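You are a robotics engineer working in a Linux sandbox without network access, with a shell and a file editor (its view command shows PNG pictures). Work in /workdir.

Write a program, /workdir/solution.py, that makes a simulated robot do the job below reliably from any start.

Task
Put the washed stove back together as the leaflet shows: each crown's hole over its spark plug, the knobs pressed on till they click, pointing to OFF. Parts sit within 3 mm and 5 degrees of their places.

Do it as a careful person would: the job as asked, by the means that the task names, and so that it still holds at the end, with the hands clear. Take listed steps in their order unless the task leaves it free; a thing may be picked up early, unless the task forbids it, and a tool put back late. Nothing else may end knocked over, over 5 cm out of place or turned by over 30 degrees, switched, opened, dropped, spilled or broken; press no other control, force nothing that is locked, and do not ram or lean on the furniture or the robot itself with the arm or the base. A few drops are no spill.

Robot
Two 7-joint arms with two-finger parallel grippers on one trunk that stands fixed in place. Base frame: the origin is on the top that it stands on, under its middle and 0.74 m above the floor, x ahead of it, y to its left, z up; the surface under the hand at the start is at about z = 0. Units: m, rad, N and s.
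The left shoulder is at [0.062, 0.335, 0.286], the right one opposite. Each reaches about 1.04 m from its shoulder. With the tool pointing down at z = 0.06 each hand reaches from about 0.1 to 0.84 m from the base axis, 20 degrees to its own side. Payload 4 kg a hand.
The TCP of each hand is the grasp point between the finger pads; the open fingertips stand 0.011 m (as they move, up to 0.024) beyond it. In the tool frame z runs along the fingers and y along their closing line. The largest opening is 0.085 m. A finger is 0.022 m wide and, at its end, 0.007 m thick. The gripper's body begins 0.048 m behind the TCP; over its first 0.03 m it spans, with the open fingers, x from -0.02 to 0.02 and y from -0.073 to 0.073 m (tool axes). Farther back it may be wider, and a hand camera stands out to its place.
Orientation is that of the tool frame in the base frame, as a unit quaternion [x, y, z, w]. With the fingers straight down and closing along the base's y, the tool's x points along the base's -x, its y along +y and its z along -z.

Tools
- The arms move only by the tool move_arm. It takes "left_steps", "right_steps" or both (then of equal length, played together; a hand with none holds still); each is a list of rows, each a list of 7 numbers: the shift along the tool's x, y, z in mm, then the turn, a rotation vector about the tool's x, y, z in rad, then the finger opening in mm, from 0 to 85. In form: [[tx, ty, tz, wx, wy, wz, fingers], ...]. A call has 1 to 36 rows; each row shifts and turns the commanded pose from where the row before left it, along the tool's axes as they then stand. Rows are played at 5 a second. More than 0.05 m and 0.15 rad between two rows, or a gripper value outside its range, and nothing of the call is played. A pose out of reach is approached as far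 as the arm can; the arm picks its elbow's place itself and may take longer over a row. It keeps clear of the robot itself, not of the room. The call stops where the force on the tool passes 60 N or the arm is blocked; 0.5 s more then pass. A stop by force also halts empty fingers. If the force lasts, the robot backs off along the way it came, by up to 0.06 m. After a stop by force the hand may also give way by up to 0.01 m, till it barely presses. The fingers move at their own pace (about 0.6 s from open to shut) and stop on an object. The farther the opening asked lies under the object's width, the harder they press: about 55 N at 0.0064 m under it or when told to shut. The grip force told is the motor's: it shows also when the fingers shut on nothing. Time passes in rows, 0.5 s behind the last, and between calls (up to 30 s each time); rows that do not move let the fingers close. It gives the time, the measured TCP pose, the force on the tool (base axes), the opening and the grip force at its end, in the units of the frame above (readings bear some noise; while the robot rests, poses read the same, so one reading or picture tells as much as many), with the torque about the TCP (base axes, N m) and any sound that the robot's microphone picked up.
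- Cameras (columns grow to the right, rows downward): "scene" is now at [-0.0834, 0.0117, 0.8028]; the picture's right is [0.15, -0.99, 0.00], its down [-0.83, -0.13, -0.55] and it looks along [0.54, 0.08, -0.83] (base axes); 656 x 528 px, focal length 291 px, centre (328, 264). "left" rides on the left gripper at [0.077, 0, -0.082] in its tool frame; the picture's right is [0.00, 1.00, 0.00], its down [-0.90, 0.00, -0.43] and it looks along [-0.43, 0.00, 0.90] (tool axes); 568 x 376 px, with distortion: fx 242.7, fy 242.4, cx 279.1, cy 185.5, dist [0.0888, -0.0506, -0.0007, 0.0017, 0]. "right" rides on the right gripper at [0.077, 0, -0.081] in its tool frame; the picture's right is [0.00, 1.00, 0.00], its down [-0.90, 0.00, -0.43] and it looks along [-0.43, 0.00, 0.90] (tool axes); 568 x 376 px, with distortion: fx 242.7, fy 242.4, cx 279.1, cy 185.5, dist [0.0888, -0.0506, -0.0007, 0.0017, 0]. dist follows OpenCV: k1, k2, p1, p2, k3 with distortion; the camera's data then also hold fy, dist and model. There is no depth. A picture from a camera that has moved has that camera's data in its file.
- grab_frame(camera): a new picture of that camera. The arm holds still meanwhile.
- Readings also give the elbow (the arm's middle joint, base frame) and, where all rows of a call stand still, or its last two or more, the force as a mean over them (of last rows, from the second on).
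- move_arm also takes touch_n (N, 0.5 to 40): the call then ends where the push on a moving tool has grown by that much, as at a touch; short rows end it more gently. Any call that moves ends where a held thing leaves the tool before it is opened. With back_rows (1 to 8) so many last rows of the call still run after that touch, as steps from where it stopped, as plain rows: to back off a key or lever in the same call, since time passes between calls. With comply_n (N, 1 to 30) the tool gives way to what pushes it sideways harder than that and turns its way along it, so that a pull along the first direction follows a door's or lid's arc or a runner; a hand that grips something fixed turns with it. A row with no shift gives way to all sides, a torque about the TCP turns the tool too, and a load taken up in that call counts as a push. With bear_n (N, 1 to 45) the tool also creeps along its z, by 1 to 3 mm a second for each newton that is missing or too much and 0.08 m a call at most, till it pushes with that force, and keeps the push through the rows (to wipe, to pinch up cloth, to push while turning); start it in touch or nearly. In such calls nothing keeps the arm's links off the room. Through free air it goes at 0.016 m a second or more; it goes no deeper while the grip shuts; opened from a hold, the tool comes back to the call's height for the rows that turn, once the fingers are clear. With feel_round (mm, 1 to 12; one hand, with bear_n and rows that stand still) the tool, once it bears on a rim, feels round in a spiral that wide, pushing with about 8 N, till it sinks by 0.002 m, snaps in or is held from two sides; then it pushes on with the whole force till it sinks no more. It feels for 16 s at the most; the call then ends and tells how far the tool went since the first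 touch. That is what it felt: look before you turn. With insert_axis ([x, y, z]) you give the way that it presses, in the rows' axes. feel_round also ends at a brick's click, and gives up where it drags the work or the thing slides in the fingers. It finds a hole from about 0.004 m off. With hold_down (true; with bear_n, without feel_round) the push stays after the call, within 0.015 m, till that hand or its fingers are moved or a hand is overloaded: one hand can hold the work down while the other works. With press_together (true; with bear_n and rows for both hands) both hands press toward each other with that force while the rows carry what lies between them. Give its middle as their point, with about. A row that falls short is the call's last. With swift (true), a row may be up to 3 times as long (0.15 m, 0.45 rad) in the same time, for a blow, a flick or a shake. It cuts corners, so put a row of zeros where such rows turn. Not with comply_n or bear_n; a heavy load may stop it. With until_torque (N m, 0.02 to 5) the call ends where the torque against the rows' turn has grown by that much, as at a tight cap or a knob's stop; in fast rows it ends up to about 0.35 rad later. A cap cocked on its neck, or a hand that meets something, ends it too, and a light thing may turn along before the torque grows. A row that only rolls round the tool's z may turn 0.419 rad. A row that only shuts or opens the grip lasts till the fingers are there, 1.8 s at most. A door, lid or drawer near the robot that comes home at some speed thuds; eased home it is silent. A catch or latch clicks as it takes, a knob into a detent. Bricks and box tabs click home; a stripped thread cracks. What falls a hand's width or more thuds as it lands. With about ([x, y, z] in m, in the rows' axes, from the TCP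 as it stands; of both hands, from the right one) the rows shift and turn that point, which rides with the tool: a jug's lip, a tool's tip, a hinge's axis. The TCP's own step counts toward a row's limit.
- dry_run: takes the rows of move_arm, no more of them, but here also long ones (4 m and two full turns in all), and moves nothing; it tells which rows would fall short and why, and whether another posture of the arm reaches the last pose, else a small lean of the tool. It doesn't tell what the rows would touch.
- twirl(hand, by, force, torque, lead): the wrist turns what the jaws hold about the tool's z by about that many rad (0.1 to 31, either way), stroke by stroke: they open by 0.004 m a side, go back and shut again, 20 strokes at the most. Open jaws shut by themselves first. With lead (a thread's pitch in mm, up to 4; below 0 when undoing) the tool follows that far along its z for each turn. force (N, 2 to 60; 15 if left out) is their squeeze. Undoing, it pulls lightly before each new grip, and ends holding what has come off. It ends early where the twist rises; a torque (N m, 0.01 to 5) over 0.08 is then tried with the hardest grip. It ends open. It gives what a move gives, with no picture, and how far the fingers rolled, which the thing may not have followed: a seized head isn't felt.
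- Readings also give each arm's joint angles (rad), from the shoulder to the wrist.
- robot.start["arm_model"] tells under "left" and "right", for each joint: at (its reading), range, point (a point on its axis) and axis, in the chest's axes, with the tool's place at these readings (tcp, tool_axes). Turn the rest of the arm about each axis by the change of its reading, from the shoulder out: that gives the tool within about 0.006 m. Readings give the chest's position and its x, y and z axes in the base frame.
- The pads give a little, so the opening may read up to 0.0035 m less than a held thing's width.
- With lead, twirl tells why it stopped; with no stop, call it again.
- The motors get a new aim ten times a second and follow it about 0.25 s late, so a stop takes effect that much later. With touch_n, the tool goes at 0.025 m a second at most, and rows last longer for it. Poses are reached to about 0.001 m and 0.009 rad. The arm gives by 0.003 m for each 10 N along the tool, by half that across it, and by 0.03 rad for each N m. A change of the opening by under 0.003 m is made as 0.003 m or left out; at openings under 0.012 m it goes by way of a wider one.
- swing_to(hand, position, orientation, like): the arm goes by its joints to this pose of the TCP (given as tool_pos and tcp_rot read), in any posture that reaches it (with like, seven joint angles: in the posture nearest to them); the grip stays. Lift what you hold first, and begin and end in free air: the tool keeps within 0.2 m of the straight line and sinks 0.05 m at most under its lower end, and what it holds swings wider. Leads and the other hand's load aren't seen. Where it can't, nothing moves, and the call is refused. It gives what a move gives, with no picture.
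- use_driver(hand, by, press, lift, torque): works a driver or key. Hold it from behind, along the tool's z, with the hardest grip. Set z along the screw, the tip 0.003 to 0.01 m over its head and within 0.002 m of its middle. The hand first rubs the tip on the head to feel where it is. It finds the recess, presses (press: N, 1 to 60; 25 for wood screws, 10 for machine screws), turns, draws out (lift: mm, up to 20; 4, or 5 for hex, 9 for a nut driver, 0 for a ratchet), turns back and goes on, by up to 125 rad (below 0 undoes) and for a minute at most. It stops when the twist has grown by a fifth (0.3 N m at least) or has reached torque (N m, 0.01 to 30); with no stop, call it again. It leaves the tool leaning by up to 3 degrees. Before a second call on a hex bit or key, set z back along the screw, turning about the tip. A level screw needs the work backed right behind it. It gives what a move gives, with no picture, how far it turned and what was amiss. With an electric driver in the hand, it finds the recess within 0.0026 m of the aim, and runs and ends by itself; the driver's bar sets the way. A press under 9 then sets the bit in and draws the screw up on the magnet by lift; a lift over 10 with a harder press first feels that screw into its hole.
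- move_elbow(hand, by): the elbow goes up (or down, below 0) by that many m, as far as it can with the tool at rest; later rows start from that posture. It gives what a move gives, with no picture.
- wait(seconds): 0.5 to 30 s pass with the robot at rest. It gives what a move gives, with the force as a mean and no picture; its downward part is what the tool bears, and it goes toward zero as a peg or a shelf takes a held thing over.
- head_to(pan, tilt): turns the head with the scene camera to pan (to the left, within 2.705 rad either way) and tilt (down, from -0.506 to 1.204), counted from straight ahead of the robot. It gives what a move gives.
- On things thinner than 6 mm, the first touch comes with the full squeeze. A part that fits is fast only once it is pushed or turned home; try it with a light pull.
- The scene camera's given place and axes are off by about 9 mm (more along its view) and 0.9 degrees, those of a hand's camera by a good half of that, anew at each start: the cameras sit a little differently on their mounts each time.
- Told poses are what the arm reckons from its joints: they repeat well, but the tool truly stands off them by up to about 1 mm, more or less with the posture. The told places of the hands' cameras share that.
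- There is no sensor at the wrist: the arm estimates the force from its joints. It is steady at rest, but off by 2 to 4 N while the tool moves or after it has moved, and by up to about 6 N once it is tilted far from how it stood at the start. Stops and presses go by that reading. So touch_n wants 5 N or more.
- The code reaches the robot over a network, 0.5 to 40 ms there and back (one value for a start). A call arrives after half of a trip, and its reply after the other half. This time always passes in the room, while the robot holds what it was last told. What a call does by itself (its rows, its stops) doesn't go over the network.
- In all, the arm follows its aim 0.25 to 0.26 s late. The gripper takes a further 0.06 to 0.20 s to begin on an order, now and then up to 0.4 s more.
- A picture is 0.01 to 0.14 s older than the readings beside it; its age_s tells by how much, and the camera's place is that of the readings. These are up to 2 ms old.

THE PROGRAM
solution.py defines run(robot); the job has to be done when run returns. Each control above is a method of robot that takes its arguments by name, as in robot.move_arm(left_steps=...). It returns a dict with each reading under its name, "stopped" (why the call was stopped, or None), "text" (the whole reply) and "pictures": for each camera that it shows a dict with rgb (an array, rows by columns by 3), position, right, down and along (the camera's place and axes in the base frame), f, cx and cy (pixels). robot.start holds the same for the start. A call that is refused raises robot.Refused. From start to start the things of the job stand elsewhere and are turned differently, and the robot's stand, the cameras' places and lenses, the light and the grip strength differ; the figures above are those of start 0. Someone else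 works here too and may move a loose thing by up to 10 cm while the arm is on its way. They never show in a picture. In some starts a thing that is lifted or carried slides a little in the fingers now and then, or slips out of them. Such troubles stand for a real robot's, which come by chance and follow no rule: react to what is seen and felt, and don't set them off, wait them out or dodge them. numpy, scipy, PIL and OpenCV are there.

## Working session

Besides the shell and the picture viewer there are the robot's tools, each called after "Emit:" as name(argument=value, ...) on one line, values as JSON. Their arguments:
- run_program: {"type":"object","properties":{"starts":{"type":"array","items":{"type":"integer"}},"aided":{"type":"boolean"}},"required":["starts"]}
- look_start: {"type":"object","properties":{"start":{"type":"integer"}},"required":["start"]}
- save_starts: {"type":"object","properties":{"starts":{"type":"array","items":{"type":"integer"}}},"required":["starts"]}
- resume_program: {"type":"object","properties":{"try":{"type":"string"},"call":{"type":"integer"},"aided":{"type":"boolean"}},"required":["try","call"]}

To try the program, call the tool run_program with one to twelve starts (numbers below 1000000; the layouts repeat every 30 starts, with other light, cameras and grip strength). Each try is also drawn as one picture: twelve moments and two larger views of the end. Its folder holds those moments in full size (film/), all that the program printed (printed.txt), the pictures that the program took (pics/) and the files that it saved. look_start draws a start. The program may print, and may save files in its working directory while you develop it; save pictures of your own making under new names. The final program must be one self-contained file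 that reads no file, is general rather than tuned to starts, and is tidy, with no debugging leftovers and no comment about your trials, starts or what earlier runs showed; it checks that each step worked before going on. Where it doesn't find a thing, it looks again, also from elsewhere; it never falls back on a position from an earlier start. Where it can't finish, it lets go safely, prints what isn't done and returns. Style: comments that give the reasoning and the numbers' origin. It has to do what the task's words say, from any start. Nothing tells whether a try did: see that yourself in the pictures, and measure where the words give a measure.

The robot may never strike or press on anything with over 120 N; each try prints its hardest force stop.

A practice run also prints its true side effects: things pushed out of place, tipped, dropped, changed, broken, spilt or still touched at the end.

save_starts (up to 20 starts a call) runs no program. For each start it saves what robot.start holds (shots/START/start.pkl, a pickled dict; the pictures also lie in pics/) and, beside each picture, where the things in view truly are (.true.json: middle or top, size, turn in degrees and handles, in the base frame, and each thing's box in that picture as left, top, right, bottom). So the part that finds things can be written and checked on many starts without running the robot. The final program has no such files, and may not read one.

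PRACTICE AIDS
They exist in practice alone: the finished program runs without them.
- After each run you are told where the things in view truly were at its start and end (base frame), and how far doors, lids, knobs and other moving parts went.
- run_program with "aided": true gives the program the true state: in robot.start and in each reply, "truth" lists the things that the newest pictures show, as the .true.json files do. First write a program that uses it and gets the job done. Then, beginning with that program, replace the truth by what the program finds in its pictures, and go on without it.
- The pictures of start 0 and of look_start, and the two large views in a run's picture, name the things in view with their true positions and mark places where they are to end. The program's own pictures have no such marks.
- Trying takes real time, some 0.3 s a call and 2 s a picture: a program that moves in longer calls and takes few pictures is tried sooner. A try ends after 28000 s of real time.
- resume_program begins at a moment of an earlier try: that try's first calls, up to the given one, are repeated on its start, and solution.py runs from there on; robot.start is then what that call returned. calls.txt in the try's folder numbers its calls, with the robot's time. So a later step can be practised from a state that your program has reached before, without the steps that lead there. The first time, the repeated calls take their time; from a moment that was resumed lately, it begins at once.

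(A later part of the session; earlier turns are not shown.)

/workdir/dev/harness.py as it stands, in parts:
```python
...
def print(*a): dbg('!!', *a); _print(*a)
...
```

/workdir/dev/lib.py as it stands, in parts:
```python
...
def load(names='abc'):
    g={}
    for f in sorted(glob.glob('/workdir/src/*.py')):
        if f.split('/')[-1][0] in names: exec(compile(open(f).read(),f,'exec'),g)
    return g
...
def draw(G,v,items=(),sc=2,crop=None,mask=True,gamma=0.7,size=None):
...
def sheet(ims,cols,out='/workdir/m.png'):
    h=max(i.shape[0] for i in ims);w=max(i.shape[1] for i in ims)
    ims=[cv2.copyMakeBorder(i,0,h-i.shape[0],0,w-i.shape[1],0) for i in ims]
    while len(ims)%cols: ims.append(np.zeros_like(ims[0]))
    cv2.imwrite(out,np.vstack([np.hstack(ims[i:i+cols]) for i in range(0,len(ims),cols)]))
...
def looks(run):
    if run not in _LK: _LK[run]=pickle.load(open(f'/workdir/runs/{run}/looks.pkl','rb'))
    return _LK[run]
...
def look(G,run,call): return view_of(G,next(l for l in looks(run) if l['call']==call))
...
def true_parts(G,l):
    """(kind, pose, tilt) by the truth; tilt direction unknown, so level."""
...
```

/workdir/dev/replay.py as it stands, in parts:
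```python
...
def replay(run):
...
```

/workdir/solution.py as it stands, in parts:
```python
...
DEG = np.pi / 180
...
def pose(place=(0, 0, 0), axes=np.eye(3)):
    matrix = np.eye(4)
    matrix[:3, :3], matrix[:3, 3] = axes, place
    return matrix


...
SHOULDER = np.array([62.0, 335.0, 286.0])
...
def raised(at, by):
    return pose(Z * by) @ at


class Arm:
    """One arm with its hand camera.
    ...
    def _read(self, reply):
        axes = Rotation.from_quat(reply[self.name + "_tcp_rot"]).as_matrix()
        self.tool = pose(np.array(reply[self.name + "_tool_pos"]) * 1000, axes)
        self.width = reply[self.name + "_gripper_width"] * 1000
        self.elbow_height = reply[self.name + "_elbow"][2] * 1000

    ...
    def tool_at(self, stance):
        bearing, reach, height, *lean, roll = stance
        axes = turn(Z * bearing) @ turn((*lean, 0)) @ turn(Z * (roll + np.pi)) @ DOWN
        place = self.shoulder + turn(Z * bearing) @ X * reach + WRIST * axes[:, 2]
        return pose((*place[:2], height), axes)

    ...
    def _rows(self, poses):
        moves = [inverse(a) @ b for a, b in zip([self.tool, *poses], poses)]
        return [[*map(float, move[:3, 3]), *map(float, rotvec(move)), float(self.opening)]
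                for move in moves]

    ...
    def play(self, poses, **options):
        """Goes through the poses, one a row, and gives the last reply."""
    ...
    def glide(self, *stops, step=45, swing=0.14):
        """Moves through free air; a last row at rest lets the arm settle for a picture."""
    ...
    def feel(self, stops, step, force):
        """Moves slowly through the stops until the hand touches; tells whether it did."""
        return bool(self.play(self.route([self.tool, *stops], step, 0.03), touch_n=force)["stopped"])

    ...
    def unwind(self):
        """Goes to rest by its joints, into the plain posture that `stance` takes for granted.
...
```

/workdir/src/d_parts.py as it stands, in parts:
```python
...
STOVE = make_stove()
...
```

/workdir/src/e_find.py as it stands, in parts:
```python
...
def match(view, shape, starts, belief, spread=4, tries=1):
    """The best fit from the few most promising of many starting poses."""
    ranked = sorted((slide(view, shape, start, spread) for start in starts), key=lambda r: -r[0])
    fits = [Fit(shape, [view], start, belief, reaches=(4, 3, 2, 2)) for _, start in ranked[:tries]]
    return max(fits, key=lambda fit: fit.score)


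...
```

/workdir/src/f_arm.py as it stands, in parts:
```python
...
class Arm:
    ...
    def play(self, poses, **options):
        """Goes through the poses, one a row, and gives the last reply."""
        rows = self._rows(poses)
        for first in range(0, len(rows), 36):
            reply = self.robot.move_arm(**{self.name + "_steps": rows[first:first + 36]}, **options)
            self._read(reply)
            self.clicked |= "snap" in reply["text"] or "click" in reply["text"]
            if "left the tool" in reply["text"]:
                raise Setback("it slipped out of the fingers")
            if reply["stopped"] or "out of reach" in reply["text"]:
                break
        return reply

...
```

View /workdir/m.png

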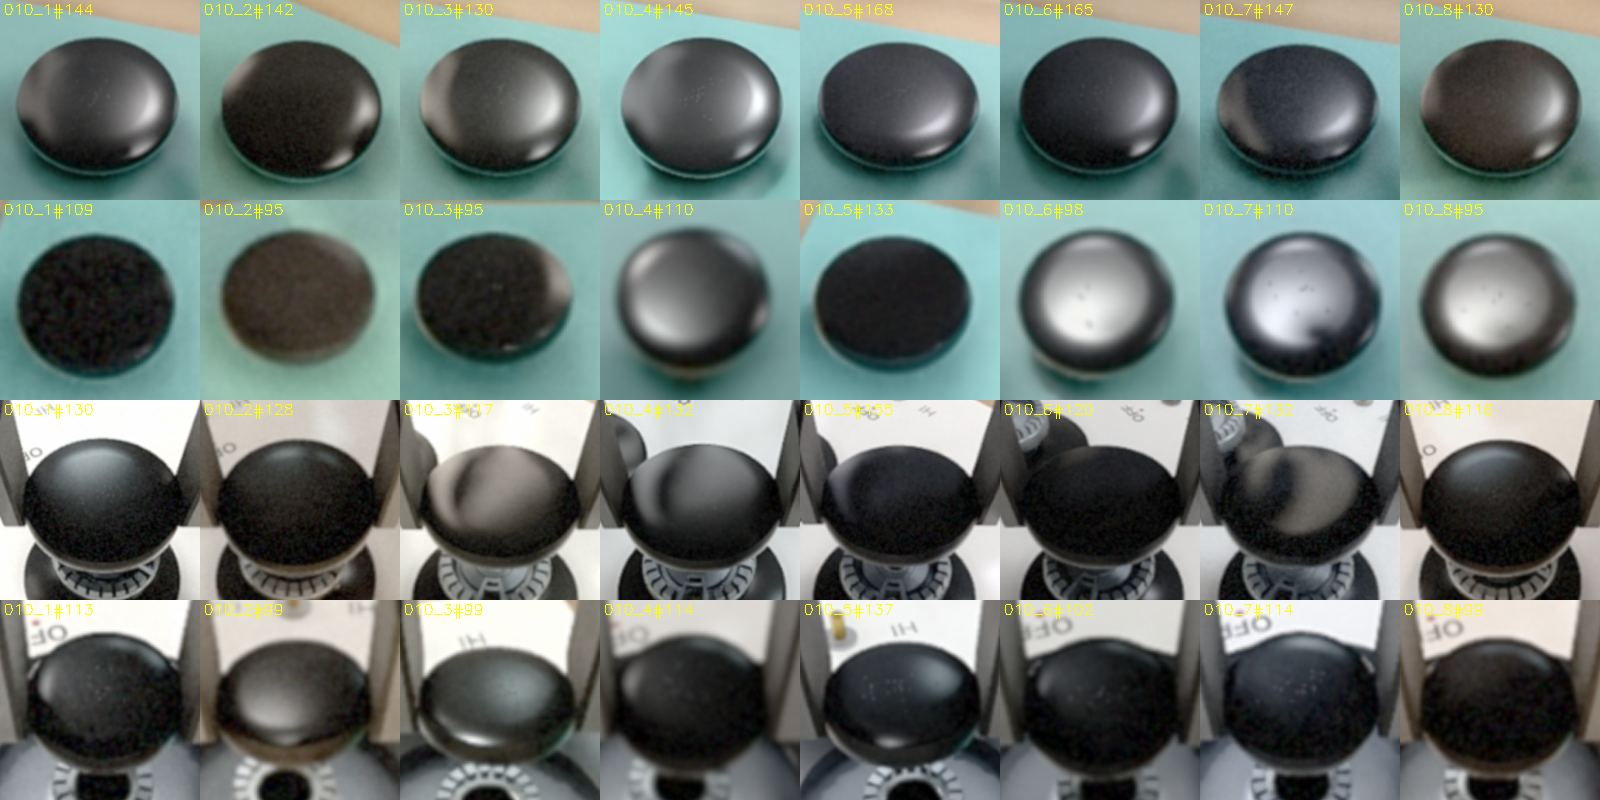

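```bash
cd /workdir/dev; cat > v3.py <<'E'
from lib import *
G=load('abcdefghi'); ims=[]
def near(run,c): return look(G,run,min((l['call'] for l in looks(run)),key=lambda x:abs(x-c)))
def knob(v,xy): return min((p for p in true_parts(G,v.l) if p[0].name=='knob'),key=lambda p:np.hypot(*(p[1][:2,3]-xy)))
def show(run,c,xy=None,r=45):
    v=near(run,c); k,at,t=knob(v,v.tool[:2,3] if xy is None else xy); v.name+=f' t{t}'
    ims.append(draw(G,v,[(k.shape,at)],crop=(at[:3,3]+(0,0,12),r),size=320,mask=True,gamma=0.6))
show('010_start6',250); 
L=[l['call'] for l in looks('010_start5') if l['kind']=='knob' and l['stack'][0]=='pick_up']; show('010_start5',L[-1]); show('010_start5',L[-2])
L=[l['call'] for l in looks('010_start17') if l['kind']=='knob' and l['stack'][0]=='pick_up']; show('010_start17',L[0],r=70)
L=[l['call'] for l in looks('010_start1') if l['kind']=='knob' and l['stack'][0]=='pick_up']; print(L)
show('010_start2',252,np.array([270,-261]),60)
show('010_start4',244);show('010_start4',259);show('010_start3',221);show('010_start28',212);show('010_start4',293)
sheet(ims,5)
E
python3 v3.py; cd ..; sed -n '/===== knob/,$p' runs/010_start5/log.txt | grep -v '^#' | cut -c1-220 | tail -32 | head -14;  sed -n '/===== knob/,$p' runs/010_start2/log.txt | grep -v '^#' | cut -c1-220 | tail -16 | head -10; grep -B8 'two looks' runs/010_start{1,28}/log.txt -h | grep -v '^#'| cut -c1-200
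```

```text
[210, 213, 223, 226, 238, 241, 244, 247, 262, 265]
  PLAN knob 17 c1.9 right pitch 0 w12.5 roll -40->117 goal [254.1 81.4 67.7 h1.8 t0.1] 
  LOOSE 
!! knob: it isn't where it was
  LOOSE *knob [352, -399, 15] 0.60
  PLAN knob 17 c1.9 right pitch 0 w12.5 roll -39->117 goal [254.1 81.4 67.7 h1.8 t0.1] 
  LOOSE 
!! knob: it isn't where it was
  LOOSE *knob [352, -399, 15] 0.61
  PLAN knob 17 c1.9 right pitch 0 w12.5 roll -39->117 goal [254.1 81.4 67.7 h1.8 t0.1] 
  LOOSE 
!! knob: it isn't where it was
  LOOSE *knob [352, -399, 14] 0.63
  PLAN knob 17 c1.9 right pitch 0 w12.5 roll -39->117 goal [254.1 81.4 67.7 h1.8 t0.1] 
  LOOSE 
  LOOSE knob [362, -302, 3] 0.93; *knob [220, -295, 4] 0.79; small cap [410, 0, 93] 0.62
  MEASURE knob 1 [220.6 -295.0 5.0 h17.7 t22.0] s0.84 n70 ERR [ 0.5  1.1 -1.5] dh -2.3 tilt 22.0/22
  PLAN knob 5 c16.8 right pitch -40 w12.5 roll 19->-128 goal [287.8 244.9 64.5 h-74.1 t0.1] STOPOVER
  MEASURE knob 2 [220.9 -294.9 5.3 h18.4 t22.2] s0.77 n147 ERR [ 0.7  1.2 -1.2] dh -1.6 tilt 22.2/22
!! knob: it slipped out of the fingers
  PLAN knob 29 c1.5 right pitch 0 w12.5 roll 92->-60 goal [280.8 57.7 67.5 h0.9 t0.1] 
  LOOSE *knob [363, -302, 4] 0.93; small cap [410, 0, 93] 0.62; *knob [367, -307, 4] 0.64; *knob [270, -267, 5] 0.54; *knob [274, -266, 16] 0.53
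  MEASURE knob 1 [363.4 -302.3 3.9 h74.1 t17.7] s0.87 n67 ERR [ 1.1  0.6 -1.3] dh -2.9 tilt 17.7/18
!! knob: no grip reaches it
!! knob: no grip reaches it
  LOOSE knob [341, -359, 9] 0.98; *knob [159, -235, 2] 0.92
  MEASURE knob 1 [159.3 -235.3 2.2 h95.5 t7.8] s0.72 n66 ERR [2.1 1.  1.5] dh 14.5 tilt 7.8/0
  PLAN knob 26 c4.8 left pitch 0 w12.5 roll -9->-119 goal [282.5 -44.0 68.3 h0.9 t0.1] 
  MEASURE knob 2 [159.3 -235.1 1.2 h79.7 t0.0] s0.81 n131 ERR [0.3 0.9 0.7] dh -1.3 tilt 0.0/0
  LOOSE knob [341, -359, 9] 0.98; *knob [159, -235, 0] 0.92
!! knob: the two looks at it disagree
--
  LOOSE small cap [227, -141, 15] 0.98; medium cap [226, -231, 17] 0.98; *centre cap [479, 418, 15] 0.96; medium trivet [456, -351, 5] 0.95; knob [172, -337, 6] 0.94; small trivet [484, -172, 7] 0.92;
  MEASURE centre cap 1 [478.9 418.9 15.5 h0.5 t5.0] s0.97 n48 ERR [-1.4 -0.2  0.7] dh 0.0 tilt 5.0/0
  PLAN centre cap 150 c1.7 left pitch 0 w33.2 roll 80->2 goal [340.3 251.2 109.0 h-15.0 t0.1] 
  MEASURE centre cap 2 [478.9 418.6 15.1 h90.6 t0.0] s0.93 n96 ERR [-1.1 -0.4  0.3] dh 0.0 tilt 0.0/0
  LOOSE small cap [227, -141, 15] 0.98; medium cap [226, -231, 17] 0.98; *centre cap [479, 418, 15] 0.96; medium trivet [456, -351, 5] 0.95; knob [172, -337, 6] 0.94; small trivet [484, -172, 7] 0.92;
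!! centre cap: the two looks at it disagree
```

View /workdir/m.png

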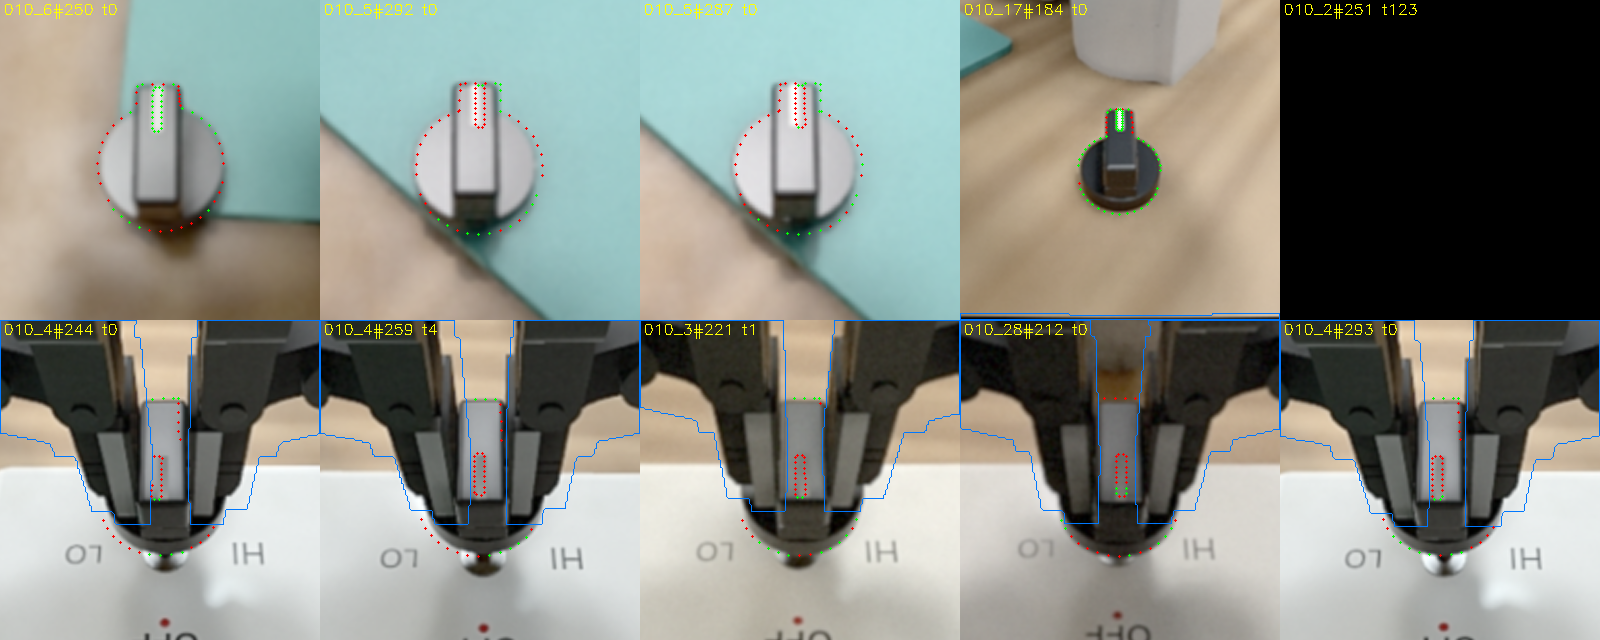

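```bash
cd /workdir; cat > dev/lg.py <<'E'
import sys,re
# lg.py run from to : compact log
run,a,b=sys.argv[1],int(sys.argv[2]),int(sys.argv[3]); n=0; W=int(sys.argv[4]) if len(sys.argv)>4 else 170
for l in open(f'/workdir/runs/{run}/log.txt'):
    if l.startswith('#'): n=int(l[1:].split()[0])
    if a<=n<=b:
        l=re.sub(r'"(left|right) joints allow.*?\]",? ?','',l.rstrip()); l=l.replace('the force on the tool changed by as much as was asked; the commanded pose now lies on','TOUCH').replace('move_arm ','').replace(' []','')
        l=re.sub(r'TOUCH.*','TOUCH',l); l=re.sub(r' +',' ',l)
        if '-q' not in sys.argv: l=re.sub(r' q \[.*?\]','',l)
        print(l[:W])
E
grep -n -E "doesn't go|fell short" runs/010_*/log.txt | cut -c1-100; python3 dev/lg.py 010_start5 86 104; python3 dev/lg.py 010_start5 121 128
```

```text
runs/010_start10/log.txt:165:!! ring: it doesn't go into its place
runs/010_start4/log.txt:408:!! knob: it doesn't go into its place
runs/010_start5/log.txt:165:!! ring: it doesn't go into its place
runs/010_start6/log.txt:234:!! medium cap: it doesn't go into its place
runs/010_start7/log.txt:321:!! knob: the left arm fell short
#87 l t136.4 n2 [311.6 486.9 75.8] F [0.6, 1.6, 0.6] w 35.3
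#88 pic left
 MEASURE ring 2 [291.3 526.8 16.0 h29.2 t0.0] s0.85 n224 ERR [0.3 0.8 1. ] dh -0.0 tilt 0.0/0
#89 l t138.5 n8 {'touch_n': 10} [311.7 487.7 41. ] F [1.0, 1.6, 2.0] w 35.3
#90 l t139.8 n2 [311.5 487.6 41.1] F [1.1, 1.6, 1.9] w 21.2
#91 l t144.7 n21 [357.3 179.9 147.7] F [0.7, 0.7, -2.4] w 21.2
#92 pic left
 INHAND ring (-2.0 1.3 0.5 | -0.1 -0.6 -0.3) s0.69 n74 ERR [-0.1 1.8 0.4] dh -0.0 tilt 0.5/0
 STOVE (1.6 2.6 0.6 | -0.1 0.2 0.1) s0.96 n129
#93 l t149.1 n22 {'touch_n': 8} [359.2 181.1 120.9] F [-0.3, 1.3, -1.2] w 21.2 ["stopped in row 19 (left hand): TOUCH
#94 l t150.4 n4 [361.2 182.9 148.3] F [0.0, 1.5, -3.2] w 21.2
#95 pic left
 INHAND ring (0.0 0.1 -0.1 | 0.0 0.0 -0.0) s0.69 n74 ERR [-0. 1.2 1.2] dh -0.0 tilt 0.5/1
 STOVE (1.5 2.0 1.0 | -0.1 0.2 0.1) s0.97 n133
#96 l t154.8 n22 {'touch_n': 8} [359.2 180.9 120.8] F [1.6, 1.6, -1.5] w 21.2 ["stopped in row 19 (left hand): TOUCH
#97 l t156.1 n4 [360.9 182.2 148.5] F [1.0, 0.9, -3.5] w 21.2
#98 pic left
 INHAND ring (-0.0 0.0 -0.0 | -0.0 0.0 -0.0) s0.69 n74 ERR [-0. 1.4 0.8] dh 0.0 tilt 0.5/1
 STOVE (1.6 2.2 0.6 | -0.1 0.2 0.1) s0.96 n133
#99 l t160.3 n21 {'touch_n': 8} [360.1 181.3 120.8] F [-1.5, 1.1, -1.6] w 21.2 ["stopped in row 18 (left hand): TOUCH
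#100 l t161.6 n4 [360.8 183.3 147.9] F [1.3, 0.3, -2.6] w 21.2
#101 pic left
 INHAND ring (0.0 0.0 -0.0 | 0.0 -0.0 0.0) s0.70 n74 ERR [-0.3 1.7 0.8] dh -0.0 tilt 0.2/0
 STOVE (1.4 2.2 0.7 | -0.1 0.2 0.1) s0.96 n127
#102 l t166.0 n22 {'touch_n': 8} [359.6 180.3 120.7] F [0.5, 1.7, 0.1] w 21.2 ["stopped in row 19 (left hand): TOUCH
#103 l t167.3 n4 [361.4 183.6 147.9] F [0.7, 0.5, -1.7] w 21.2
#104 pic left
 INHAND ring (-0.0 -0.0 -0.0 | 0.1 -0.1 -0.0) s0.68 n74 ERR [0.3 1.6 1.3] dh -0.0 tilt 0.5/1
 STOVE (1.4 2.1 0.7 | -0.1 0.2 0.1) s0.96 n127
#121 l t197.2 n8 {'touch_n': 10} [313. 487.7 41. ] F [1.6, 0.8, 0.7] w 35.3
#122 l t198.5 n2 [313. 487.7 41. ] F [1.2, 0.5, 0.3] w 21.2
#123 l t203.2 n21 [357. 179.5 146.6] F [0.0, 2.1, -0.7] w 21.2
#124 pic left
 INHAND ring (-2.1 1.3 0.5 | -0.1 -0.4 -0.3) s0.68 n74 ERR [0.2 1.2 1.3] dh -0.0 tilt 0.5/0
 STOVE (1.3 2.1 0.9 | -0.1 0.2 0.1) s0.95 n130
#125 l t207.7 n22 {'touch_n': 8} [359.9 180.8 120.6] F [0.0, 0.2, 0.1] w 21.2 ["stopped in row 20 (left hand): TOUCH
#126 l t209.0 n2 [359.7 179.8 120.7] F [-0.5, -1.5, 2.4] w 35.6
#127 l t210.3 n4 [359.7 181.4 170.5] F [1.3, 1.2, 0.0] w 35.6
 SET ring (-0.2 0.6 3.1 | 0.1 0.3 0.3) click False
#128 pic left
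 FILLED ring ERR [-1.2 -1.6 -2.7] dh 0.0 tilt 0.1/0
===== centre cap t210.3
 PLAN centre cap 187 c1.5 left pitch -8 w33.2 roll 95->6 goal [377.8 217.4 108.6 h-13.2 t0.1]
```

```bash
cd /workdir; python3 - <<'E'
import pickle,glob,numpy as np
np.set_printoptions(precision=0,suppress=True)
for run in sorted(glob.glob('runs/010_*')):
    R=pickle.load(open(run+'/rec.pkl','rb')); L=pickle.load(open(run+'/looks.pkl','rb'))
    for i,(n,k,r) in enumerate(R):
        if isinstance(r,dict) and 'left the tool' in r.get('text',''):
            h='left' if 'left_steps' in k else 'right'; l0=[l for l in L if l['call']<i][-1]; kind=l0['kind']
            line=[x for x in r['text'].split('\n') if 'left the tool' in x or 'heard' in x]
            print(run[5:],i,kind,'from',np.array(R[i-1][2].get(h+'_tool_pos',[0]))*1000,'at',np.array(r[h+'_tool_pos'])*1000,len(k[h+'_steps']),[x[:22] for x in line])
            for l in [l for l in L if l['call']>i][:1]:
                print('     ',[(t['centre'],t['tilt']) for t in l['truth'] if t['name'].replace('stove ','')==kind])
E
python3 dev/lg.py 010_start7 214 240 200 | grep -B6 -A3 'fell short'
```

```text
010_start1 87 ring from [306. 479.  41.] at [306. 479. 112.] 22 ['stopped in row 4 (left']
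      [([0.286, 0.513, 0.019], 0)]
010_start1 177 small trivet from [ 457. -216.   73.] at [ 457. -216.  157.] 22 ['stopped in row 4 (righ']
      [([0.474, -0.208, 0.037], 0)]
010_start2 115 small cap from [275. -88.  33.] at [275. -88. 120.] 21 ['stopped in row 5 (left']
      [([0.276, -0.089, 0.018], 0)]
010_start2 231 knob from [ 219. -306.   41.] at [ 283. -240.  180.] 36 ['heard: thud', 'stopped in row 11 (rig']
      [([0.278, 0.177, 0.082], 0), ([0.362, -0.307, 0.018], 18), ([0.27, -0.261, 0.021], 123)]
010_start3 150 medium trivet from [ 482. -349.   77.] at [ 481. -349.  158.] 20 ['stopped in row 4 (righ']
      [([0.511, -0.355, 0.036], 7)]
010_start4 85 ring from [265. 558.  40.] at [368. 466. 151.] 24 ['heard: thud', 'stopped in row 12 (lef']
      [([0.399, 0.415, 0.012], 0)]
```

```bash
cd /workdir; python3 - <<'E'
import re,glob,numpy as np,collections
np.set_printoptions(precision=1,suppress=True,linewidth=200)
fl=lambda s:[float(x) for x in re.findall(r'-?\d+\.?\d*',s)]
S=collections.defaultdict(list)
for f in sorted(glob.glob('runs/010_*/log.txt')):
    for l in open(f):
        m=re.match(r'  STOVE \((.*?)\) s(\S+) n(\d+)',l)
        if m: st=fl(m[1]); sc=(float(m[2]),int(m[3]))
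        m=re.match(r'  SET (.*?) \((.*?)\) click (\w+)',l)
        if m: S[m[1]].append([*(np.array(fl(m[2]))-st)[:3],*sc])
for k,a in S.items():
    a=np.array(a); print(f'{k:14}','z',np.sort(a[:,2]),'xy rms',np.sqrt((a[:,:2]**2).mean(0)),'stove s',a[:,3].min(),'n',a[:,4].min())
E
grep -h "bear_n" runs/010_*/log.txt | sed -E "s/.*bear_n': ([0-9]+).*(snap|\]$).*/\1 \2/" | sort | uniq -c; grep -c "bear_n': 45" runs/010_*/log.txt | tr '\n' ' '; grep -h "bear_n" runs/010_*/log.txt | grep -c snap; sed -n '312,326p' runs/010_start7/log.txt | cut -c1-330
```

```text
medium crown   z [-2.6 -2.5 -2.2 -1.9 -1.9 -1.8 -1.8 -1.7 -1.6 -1.6 -1.5 -1.4] xy rms [1.4 1.1] stove s 0.89 n 113.0
small crown    z [-2.2 -2.  -1.6 -1.5 -1.5 -1.4 -1.3 -1.2 -1.2 -1.2 -1.1 -0.9] xy rms [1.4 1.3] stove s 0.86 n 144.0
large crown    z [0.  0.1 0.2 0.5 0.6 0.6 0.7 0.8 0.8 0.9 0.9 1.1] xy rms [1.5 1.6] stove s 0.92 n 125.0
ring           z [1.7 1.8 1.9 2.1 2.1 2.2 2.2 2.2 2.3 2.3 2.3 2.4] xy rms [1.5 1.6] stove s 0.87 n 81.0
centre cap     z [-1.1 -1.  -1.  -0.8 -0.6 -0.3 -0.3  0.   0.3  0.4  0.6  0.8] xy rms [1.4 1.4] stove s 0.88 n 131.0
small cap      z [-3.  -2.5 -1.9 -1.8 -1.4 -1.2 -1.1 -1.  -0.6 -0.2] xy rms [1.3 1.5] stove s 0.9 n 162.0
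medium cap     z [-1.3 -1.2 -1.1 -0.8 -0.8 -0.7 -0.5 -0.4  0.8  0.8] xy rms [1.5 1.2] stove s 0.82 n 98.0
medium trivet  z [-1.7 -1.6 -1.5 -1.4 -1.  -1.  -1.  -1.  -0.8 -0.5] xy rms [1.3 1.3] stove s 0.93 n 153.0
small trivet   z [-1.7 -1.5 -1.3 -1.3 -1.3 -1.2 -1.2 -1.1 -1.  -0.9] xy rms [1.3 1.3] stove s 0.94 n 136.0
large trivet   z [-1.6 -1.5 -1.4 -1.4 -1.2 -0.9 -0.9 -0.9 -0.8 -0.7] xy rms [1.9 1.6] stove s 0.88 n 74.0
knob           z [-2.2 -2.  -1.8 -1.8 -1.7 -1.6 -1.3 -1.3 -1.3 -1.2 -1.2 -1.1 -1.  -1.  -1.  -1.  -0.9 -0.8 -0.8 -0.6 -0.2 -0.1  0.2  0.2  0.4  0.8  1.   1.1  1.2  1.2  1.3  1.4  1.4  1.6] xy rms [1.4 1.1] stove s 0.7 n 13.0
      6 30 ]
     17 30 snap
      6 45 snap
runs/010_start1/log.txt:0 runs/010_start10/log.txt:0 runs/010_start17/log.txt:0 runs/010_start2/log.txt:0 runs/010_start24/log.txt:0 runs/010_start28/log.txt:0 runs/010_start3/log.txt:2 runs/010_start4/log.txt:1 runs/010_start5/log.txt:1 runs/010_start6/log.txt:0 runs/010_start7/log.txt:1 runs/010_start8/log.txt:1 23
  LOOSE knob [211, -368, 7] 0.93; knob [328, -400, 7] 0.92; *knob [161, 395, 8] 0.90
  MEASURE knob 1 [160.8 394.5 7.1 h107.7 t22.5] s0.93 n69 ERR [0.7 1.3 0.6] dh -1.3 tilt 22.5/22
  PLAN knob 6 c15.7 left pitch -40 w12.5 roll -5->-17 goal [228.5 152.1 64.8 h-79.1 t0.1] STOPOVER
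#202 dry left hand would fall short: row 2, 3 (row 2: the arm would meet the robot's body; short by 0.031 m and 0.017 rad; another posture of the arm reaches the last pose)
#203 dry left hand would fall short: row 2, 3 (row 2: the arm would meet the robot's body; short by 0.031 m and 0.017 rad; another posture of the arm reaches the last pose)
#204 dry left hand would fall short: row 2, 3 (row 2: the arm would meet the robot's body; short by 0.031 m and 0.017 rad; another posture of the arm reaches the last pose)
#205 dry left hand would fall short: row 2, 3 (row 2: the arm would meet the robot's body; short by 0.031 m and 0.017 rad; another posture of the arm reaches the last pose)
#206 dry left hand would fall short: row 2, 3, 4 (row 2: the arm would meet the robot's body; short by 0.031 m and 0.017 rad; another posture of the arm reaches the last pose)
#207 move_arm l t334.4 n16  [145.8 398.6 217.4] F [-2.4, -1.7, -0.1] w 26.4 q [-73, 17, 37, 137, -21, 81, 28] ["left hand out of reach, approached as far as the arm can: row 12 (row 12: the arm would meet the robot's body; short by 0.019 m and 0.0 rad)", "left joints allow a turn about the tool's z of: [2.793, -1.92]"]
!! knob: the left arm fell short
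#208 move_arm l t335.7 n4  [145.3 398.6 268.1] F [-3.0, -0.9, 1.5] w 26.4 q [-70, 8, 38, 132, -19, 91, 19] ["left joints allow a turn about the tool's z of: [2.793, -1.745]"]
  PLAN knob 6 c15.7 left pitch -40 w12.5 roll -5->-17 goal [228.5 152.1 64.8 h-79.1 t0.1] STOPOVER
#209 move_arm l t338.6 n11  [145.8 399.9 113.9] F [-3.7, -0.4, 1.8] w 85.1 q [-81, 39, 31, 142, -33, 62, 47] ["left joints allow a turn about the tool's z of: [1.571, 0.0]"]
#210 pic left
  LOOSE knob [211, -368, 7] 0.93; knob [328, -400, 7] 0.92; *knob [160, 394, 7] 0.90
```

```bash
cd /workdir; python3 dev/lg.py 010_start2 117 137 190 | grep -v LOOSE; python3 - <<'E'
import pickle,glob,numpy as np
np.set_printoptions(precision=1,suppress=True,linewidth=200)
import collections
E=collections.defaultdict(list); B={'large':132,'centre':132,'stove':132,'small':0,'medium':-121}
for run in sorted(glob.glob('runs/010_*')):
    L=pickle.load(open(run+'/looks.pkl','rb')); last={}
    for l in L:
        for t in l['truth']: last[t['name']]=t
    s=last['table stove']; a=np.radians(np.median([np.degrees(np.arctan2(L[-1]['stove'][1,0],L[-1]['stove'][0,0]))])); R=np.array([[np.cos(a),-np.sin(a)],[np.sin(a),np.cos(a)]])
    for n,t in last.items():
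        if t['centre'][2]>0.07 and n.split()[0] in B and 'knob' not in n and 'leaflet' not in n:
            e=(np.array(t['centre'][:2])-s['centre'][:2])*1000@R-(31.1,-12.7+B[n.split()[0]]); E[n].append([*e,t['tilt']])
for n,a in E.items():
    a=np.array(a); print(f'{n:20} mean',a[:,:2].mean(0),'dist',np.sort(np.hypot(*(a[:,:2]-0).T)),'tilt',a[:,2].max())
E
```

```text
#117 l t195.4 n4 [274.9 -87. 169.7] F [1.9, 0.9, -0.9] w 68.0
#118 l t197.2 n3 [ 300.7 -143.4 207.6] F [1.5, 1.2, 0.8] w 85.3
#119 pic left
 PLAN small cap 312 c1.4 left pitch 0 w54 roll -5->-5 goal [406.8 180.7 92.7 h-29.1 t0.1]
#120 l t199.0 n4 [274.7 -89.1 109. ] F [1.3, -0.7, -0.2] w 85.3
#121 pic left
 MEASURE small cap 1 [276.1 -89.1 13.0 h0.7 t0.0] s0.92 n48 ERR [ 0.1 -0.1 -1.8] dh -0.0 tilt 0.0/0
 PLAN small cap 182 c0.0 left pitch 0 w54 roll 4->-5 goal [406.8 180.7 92.7 h-29.1 t0.1]
#123 l t200.6 n4 [278.2 -87.4 66.8] F [1.4, 0.4, 0.6] w 68.0
#124 pic left
 MEASURE small cap 2 [275.6 -89.5 14.1 h-59.3 t0.0] s0.86 n96 ERR [-0.4 -0.5 -0.6] dh 0.0 tilt 0.0/0
#125 l t202.7 n8 {'touch_n': 10} [276. -86.9 32.5] F [0.0, 0.3, 0.1] w 68.0
#126 l t204.6 n2 [276. -87. 32.7] F [0.1, 0.1, 0.4] w 53.6
#127 l t209.3 n21 [406.3 180.1 141.5] F [1.8, 0.1, -0.6] w 53.6
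#128 pic left
 INHAND small cap (-0.3 -0.8 0.4 | 0.9 -0.7 0.0) s0.97 n34 ERR [-1.6 -0.2 -1.7] dh 0.0 tilt 1.3/1
 STOVE (-1.2 -2.6 0.7 | 0.0 0.1 0.1) s0.92 n190
#129 l t214.0 n21 {'touch_n': 8} [406.2 178.6 111.5] F [1.0, 0.4, 0.0] w 53.6 ["stopped in row 21 (left hand): TOUCH
#130 l t215.1 n2 [406.2 178.6 111.5] F [0.8, 0.4, 0.9] w 68.7
#131 l t216.4 n4 [405.7 179.2 162.5] F [0.9, 0.3, 0.0] w 68.5
 SET small cap (-0.6 -1.6 -0.3 | 0.2 0.4 0.0) click False
#132 pic left
 FILLED small cap ERR [-1.2 3.7 -1. ] dh 0.0 tilt 0.1/3
#133 l t218.9 n9 [389.8 129.3 191.6] F [0.3, 0.0, 0.4] w 85.3
#134 pic left
#135 l t223.0 n17 [437.6 229.3 193.3] F [1.1, 0.2, 0.3] w 85.3
#136 pic left
===== medium cap t223.0
 PLAN medium cap 415 c0.2 right pitch 0 w60 roll -6->-3 goal [408.8 59.7 94.6 h45.9 t0.1]
#137 l t226.7 n11 [311.4 594.7 229.7] F [0.5, -0.8, -0.5] w 85.3
stove ring           mean [1.3 0.8] dist [0.8 0.9 1.  1.3 1.5 1.9 1.9 2.  2.  2.2 2.4 2.8] tilt 0.0
large stove crown    mean [1.2 0.6] dist [0.3 0.8 1.  1.  1.2 1.4 1.9 1.9 2.  2.2 2.2 2.7] tilt 0.0
centre stove cap     mean [1.4 0.4] dist [0.8 0.9 1.1 1.1 1.2 1.4 1.4 1.8 1.9 2.  2.6 2.8] tilt 5.0
large trivet         mean [0.9 0.8] dist [0.9 1.  1.1 1.3 1.3 1.4 1.5 1.9 1.9 2.4] tilt 0.0
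small stove crown    mean [1.2 0.7] dist [0.4 1.1 1.2 1.3 1.5 1.5 1.7 1.8 1.8 2.  2.1 2.1] tilt 0.0
small stove cap      mean [2.1 0.9] dist [1.7 1.8 2.2 2.5 2.6 2.6 2.8 3.1 3.2 3.5] tilt 3.0
small trivet         mean [1.2 1.1] dist [0.9 1.1 1.2 1.4 1.7 1.9 2.1 2.1 2.2 2.6] tilt 0.0
medium stove crown   mean [1.4 0.7] dist [1.  1.  1.1 1.2 1.3 1.5 1.7 1.7 2.1 2.2 2.3 2.8] tilt 0.0
medium stove cap     mean [1.1 0.4] dist [0.3 0.7 0.8 1.  1.1 1.2 1.2 1.7 2.1 2.5] tilt 0.0
medium trivet        mean [1.  0.8] dist [0.3 0.7 0.7 0.8 1.  1.6 1.8 1.8 2.5 2.8] tilt 0.0
```

```bash
cd /workdir
cat > dev/x1.py <<'E'
def run(robot):
    import re
    arm=Arm(robot,'left',1); arm.unwind(); arm.opening=27
    def at(r,z,lean,roll,b=40):
        t=arm.tool_at([b*DEG,0,z,0,lean*DEG,roll*DEG]); t[:2,3]=arm.shoulder[:2]+r*np.array([np.cos(b*DEG),np.sin(b*DEG)]); return t
    for lean in (24,40,56):
      for roll in (0,90,140):
        arm.glide(at(260,230,lean,roll)); out=[]
        for z in (30,80,130,180,230,280):
            rs=list(range(200,49,-10)); poses=[at(260,z,lean,roll)]+[at(r,z,lean,roll) for r in rs]
            t=robot.dry_run(left_steps=arm._rows(poses))['text']
            m=re.search(r'\(row (\d+): (.{22})',t)
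            out.append(f"z{z}:"+(f"{rs[max(int(m[1])-2,0)]}{'B' if 'meet' in m[2] else m[2][:7]}" if m else 'ok'))
        print(lean,roll,' '.join(out))
E
cat src/[a-f]*.py dev/x1.py > solution.py
```

```text
(no output)
```

Emit:
run_program(starts=[0], aided=true)

```text
start 0: the program ran to its end; ended at 36 s after 65 calls; force stops 0; side effects: none; picture: runs/011_start0/film.png
truly, at the start (base frame, m): table stove middle [0.365, 0.093, 0.045], turned -89.0 degrees; stove ring middle [0.288, 0.547, 0.019], turned -94.0 degrees; large stove crown middle [0.333, 0.411, 0.027], turned -19.0 degrees; centre stove cap middle [0.512, 0.38, 0.018], turned -94.0 degrees; large trivet middle [0.512, 0.583, 0.035], turned -42.0 degrees; small stove crown middle [0.342, -0.175, 0.019], turned 62.0 degrees; small stove cap middle [0.267, -0.195, 0.018], turned -94.0 degrees; small trivet middle [0.476, -0.219, 0.037], turned -109.0 degrees; medium stove crown middle [0.333, -0.296, 0.02], turned -97.0 degrees; medium stove cap middle [0.261, -0.285, 0.018], turned -94.0 degrees; medium trivet middle [0.464, -0.348, 0.037], turned -74.0 degrees; stove knob middle [0.159, 0.37, 0.014], turned 164.0 degrees; stove knob middle [0.343, -0.404, 0.022], turned -67.0 degrees; stove knob middle [0.257, -0.398, 0.022], turned -178.0 degrees; stove leaflet middle [0.625, 0.098, 0.133], turned -89.0 degrees; teal trivet board middle [0.371, -0.282, 0.009], turned -94.0 degrees
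truly, at the end (base frame, m): table stove middle [0.365, 0.093, 0.045], turned -89.0 degrees; stove ring middle [0.288, 0.547, 0.019], turned -94.0 degrees; large stove crown middle [0.333, 0.411, 0.027], turned -19.0 degrees; centre stove cap middle [0.512, 0.38, 0.018], turned -94.0 degrees; large trivet middle [0.512, 0.583, 0.035], turned -42.0 degrees; small stove crown middle [0.342, -0.175, 0.019], turned 62.0 degrees; small stove cap middle [0.267, -0.195, 0.018], turned -94.0 degrees; small trivet middle [0.476, -0.219, 0.037], turned -109.0 degrees; medium stove crown middle [0.333, -0.296, 0.02], turned -97.0 degrees; medium stove cap middle [0.261, -0.285, 0.018], turned -94.0 degrees; medium trivet middle [0.464, -0.348, 0.037], turned -74.0 degrees; stove knob middle [0.159, 0.37, 0.014], turned 164.0 degrees; stove knob middle [0.343, -0.404, 0.022], turned -67.0 degrees; stove knob middle [0.257, -0.398, 0.022], turned -178.0 degrees; teal burner board middle [0.383, 0.474, 0.009], turned -94.0 degrees; towel middle [0.179, 0.796, 0.024], its own corners [[0.228, 0.734, 0.02], [0.117, 0.678, 0.004], [0.186, 0.742, 0.064], [0.291, 0.967, 0.001]], 24% lying open
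24 0 z30:100joint 4 z80:90joint 4 z130:70joint 4 z180:70B z230:60B z280:60B
24 90 z30:100joint 4 z80:90joint 4 z130:80B z180:80B z230:80B z280:80B
24 140 z30:110joint 4 z80:100joint 4 z130:80B z180:80B z230:80B z280:80B
40 0 z30:60B z80:70B z130:70B z180:70B z230:60B z280:70B
40 90 z30:80B z80:80B z130:80B z180:80B z230:70B z280:80B
40 140 z30:70B z80:80B z130:80B z180:80B z230:70B z280:80B
56 0 z30:70B z80:70B z130:70B z180:70B z230:70B z280:70B
56 90 z30:80B z80:80B z130:80B z180:80B z230:70B z280:80B
56 140 z30:80B z80:80B z130:80B z180:80B z230:70B z280:80B
```

```bash
cd /workdir; python3 dev/lg.py 010_start8 115 120; cat > dev/x2.py <<'E'
np.set_printoptions(precision=1,suppress=True,linewidth=200)
def live(robot,name,side,opening):
    arm=Arm.__new__(Arm); arm.robot,arm.name,arm.side,arm.shoulder=robot,name,side,SHOULDER*(1,side,1); arm.opening=opening; arm.clicked=False; arm.mount_error=np.eye(4)
    arm._read(robot.wait(seconds=0.5)); return arm
def extra(r): return [l[:230] for l in r['text'].split('\n') if not l.startswith(('t:','left','right','chest','head'))]
def tru(robot,h,name):
    return [(np.array(t['centre'])*1000,t['tilt']) for t in robot.grab_frame(camera=h)['truth'] if t['name']==name]
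def run(robot):
    h=list(robot.start['pictures'])[0]; arm=live(robot,h,1 if h=='left' else -1,0); top=raised(arm.tool,-22); print(h,arm.tool[:3,3])
    for ax in (X,Y):
        out=[]
        for d in (-4,-3,-2,-1,0,1,2,3,4):
            p=pose(ax*d)@top; arm.glide(p,step=10); arm.feel([p,raised(p,-16)],2,8); out.append((arm.tool[:3,3]-top[:3,3]).round(1).tolist())
        print(out)
    for d in (0,2.5,-3.5):
        p=pose(X*d)@top; arm.glide(p,step=10); arm.feel([p,raised(p,-16)],2,8); a=arm.tool[:3,3]-top[:3,3]
        t0=robot.wait(seconds=0.5)['t']; r=arm.play([arm.tool]*3,bear_n=8,feel_round=4); print(d,a,arm.tool[:3,3]-top[:3,3],round(r['t']-t0,1),r[h+'_contact_force'],extra(r),tru(robot,h,'small stove cap'),tru(robot,h,'small stove crown'))
        arm.glide(raised(arm.tool,8),step=10)
E
cat src/[a-f]*.py dev/x2.py > solution.py
```

```text
#115 l t194.9 n21 [387.9 78.9 142. ] F [-2.5, 0.7, -0.5] w 53.5
#116 pic left
 INHAND small cap (-0.3 0.6 0.5 | -0.0 -0.1 0.0) s0.97 n34 ERR [-0.1 0.5 -1. ] dh -0.0 tilt 0.1/0
 STOVE (1.7 -0.8 0.3 | 0.0 0.1 0.0) s0.94 n193
#117 l t199.5 n21 {'touch_n': 8} [388.8 78.3 112.5] F [-1.8, 1.2, 1.6] w 53.5 ["stopped in row 20 (left hand): TOUCH
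#118 l t200.6 n2 [388.8 78.3 112.5] F [-1.5, 1.0, 1.1] w 68.4
#119 l t201.9 n4 [388.3 78.7 163.2] F [-1.0, 0.6, 1.8] w 68.4
 SET small cap (0.3 -0.6 0.1 | 0.2 0.2 0.3) click False
#120 pic left
 FILLED small cap ERR [-2.1 1.6 -0.5] dh -0.0 tilt 0.0/3
```

Emit:
resume_program(try="010_start8", call=116, aided=true)

```text
start 8: the program ran to its end; ended at 322 s after 59 calls; force stops 0; side effects: stove cap small is still touched; picture: runs/012_start8/film.png
truly, at the start (base frame, m): table stove middle [0.358, 0.092, 0.045], turned -93.0 degrees; stove ring middle [0.29, 0.532, 0.019], turned -88.0 degrees; large stove crown middle [0.35, 0.403, 0.027], turned -13.0 degrees; centre stove cap middle [0.531, 0.391, 0.018], turned -88.0 degrees; large trivet middle [0.49, 0.566, 0.037], turned -178.0 degrees; small stove crown middle [0.365, -0.19, 0.019], turned -110.0 degrees; small stove cap middle [0.275, -0.19, 0.018], turned -90.0 degrees; small trivet middle [0.485, -0.2, 0.037], turned -105.0 degrees; medium stove crown middle [0.365, -0.275, 0.02], turned 60.0 degrees; medium stove cap middle [0.275, -0.28, 0.018], turned -90.0 degrees; medium trivet middle [0.508, -0.402, 0.035], turned -52.0 degrees; stove knob middle [0.17, 0.387, 0.014], turned -162.0 degrees; stove knob middle [0.356, -0.38, 0.022], turned -178.0 degrees; stove knob middle [0.275, -0.365, 0.022], turned -40.0 degrees; stove leaflet middle [0.631, 0.109, 0.133], turned -88.0 degrees; teal trivet board middle [0.385, -0.27, 0.009], turned -90.0 degrees
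truly, at the end (base frame, m): table stove middle [0.358, 0.092, 0.045], turned -93.0 degrees; stove ring middle [0.397, 0.209, 0.099], turned -152.0 degrees; large stove crown middle [0.396, 0.209, 0.092], turned -53.0 degrees; centre stove cap middle [0.397, 0.209, 0.112], turned -123.0 degrees; large trivet middle [0.49, 0.566, 0.037], turned -178.0 degrees; small stove crown middle [0.388, 0.078, 0.084], turned 40.0 degrees; small stove cap middle [0.387, 0.079, 0.099], turned -51.0 degrees; small trivet middle [0.485, -0.2, 0.037], turned -105.0 degrees; medium stove crown middle [0.382, -0.043, 0.085], turned -24.0 degrees; medium stove cap middle [0.275, -0.28, 0.018], turned -90.0 degrees; medium trivet middle [0.508, -0.402, 0.035], turned -52.0 degrees; stove knob middle [0.17, 0.387, 0.014], turned -162.0 degrees; stove knob middle [0.356, -0.38, 0.022], turned -178.0 degrees; stove knob middle [0.275, -0.365, 0.022], turned -40.0 degrees; stove leaflet middle [0.631, 0.109, 0.133], turned -88.0 degrees; yellow t-shirt middle [0.174, -0.6, 0.022], its own corners (two of the hem, then the upper outer ends) [[0.224, -0.576, 0.003], [0.169, -0.606, 0.002], [0.141, -0.538, 0.001], [0.217, -0.715, 0.001]], the middle of its top edge [0.128, -0.635, 0.002], 22% lying open
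left [387.8  79.1 141.5]
[[-3.3, 0.4, -7.0], [-2.2, 0.3, -7.3], [-1.6, -0.4, -7.5], [-0.7, 0.3, -9.0], [0.5, -0.2, -9.0], [1.7, -0.1, -7.7], [1.8, 0.3, -8.0], [3.1, 0.1, -7.6], [4.0, -0.2, -7.6]]
[[0.4, -4.1, -7.0], [1.3, -3.1, -7.2], [0.5, -2.0, -7.5], [0.4, -1.2, -9.0], [0.9, -0.2, -8.9], [0.2, 0.4, -9.0], [0.1, 1.6, -8.8], [0.9, 2.4, -7.1], [0.0, 3.2, -7.1]]
0 [ 0.3  0.1 -8.8] [-2.1 -2.1 -9.3] 17.1 [8.7, 11.8, 7.9] ['the left tool went since the first touch: [-0.0023, -0.0019, -0.0002]'] [(array([388.,  76.,  96.]), 0)] [(array([388.,  77.,  84.]), 0)]
2.5 [ 3.2  0.6 -7.2] [-3.1  0.4 -9.6] 17.1 [3.1, -4.4, 8.2] ['the left tool went since the first touch: [-0.0062, 0.0001, -0.0021]'] [(array([387.,  78.,  96.]), 0)] [(array([388.,  78.,  84.]), 0)]
-3.5 [-2.9 -0.5 -7.6] [-2.6 -0.5 -9.6] 17.1 [-1.4, -0.1, 10.7] ['the left tool went since the first touch: [0.0, 0.0, -0.0016]'] [(array([387.,  77.,  96.]), 0)] [(array([388.,  77.,  84.]), 0)]
```

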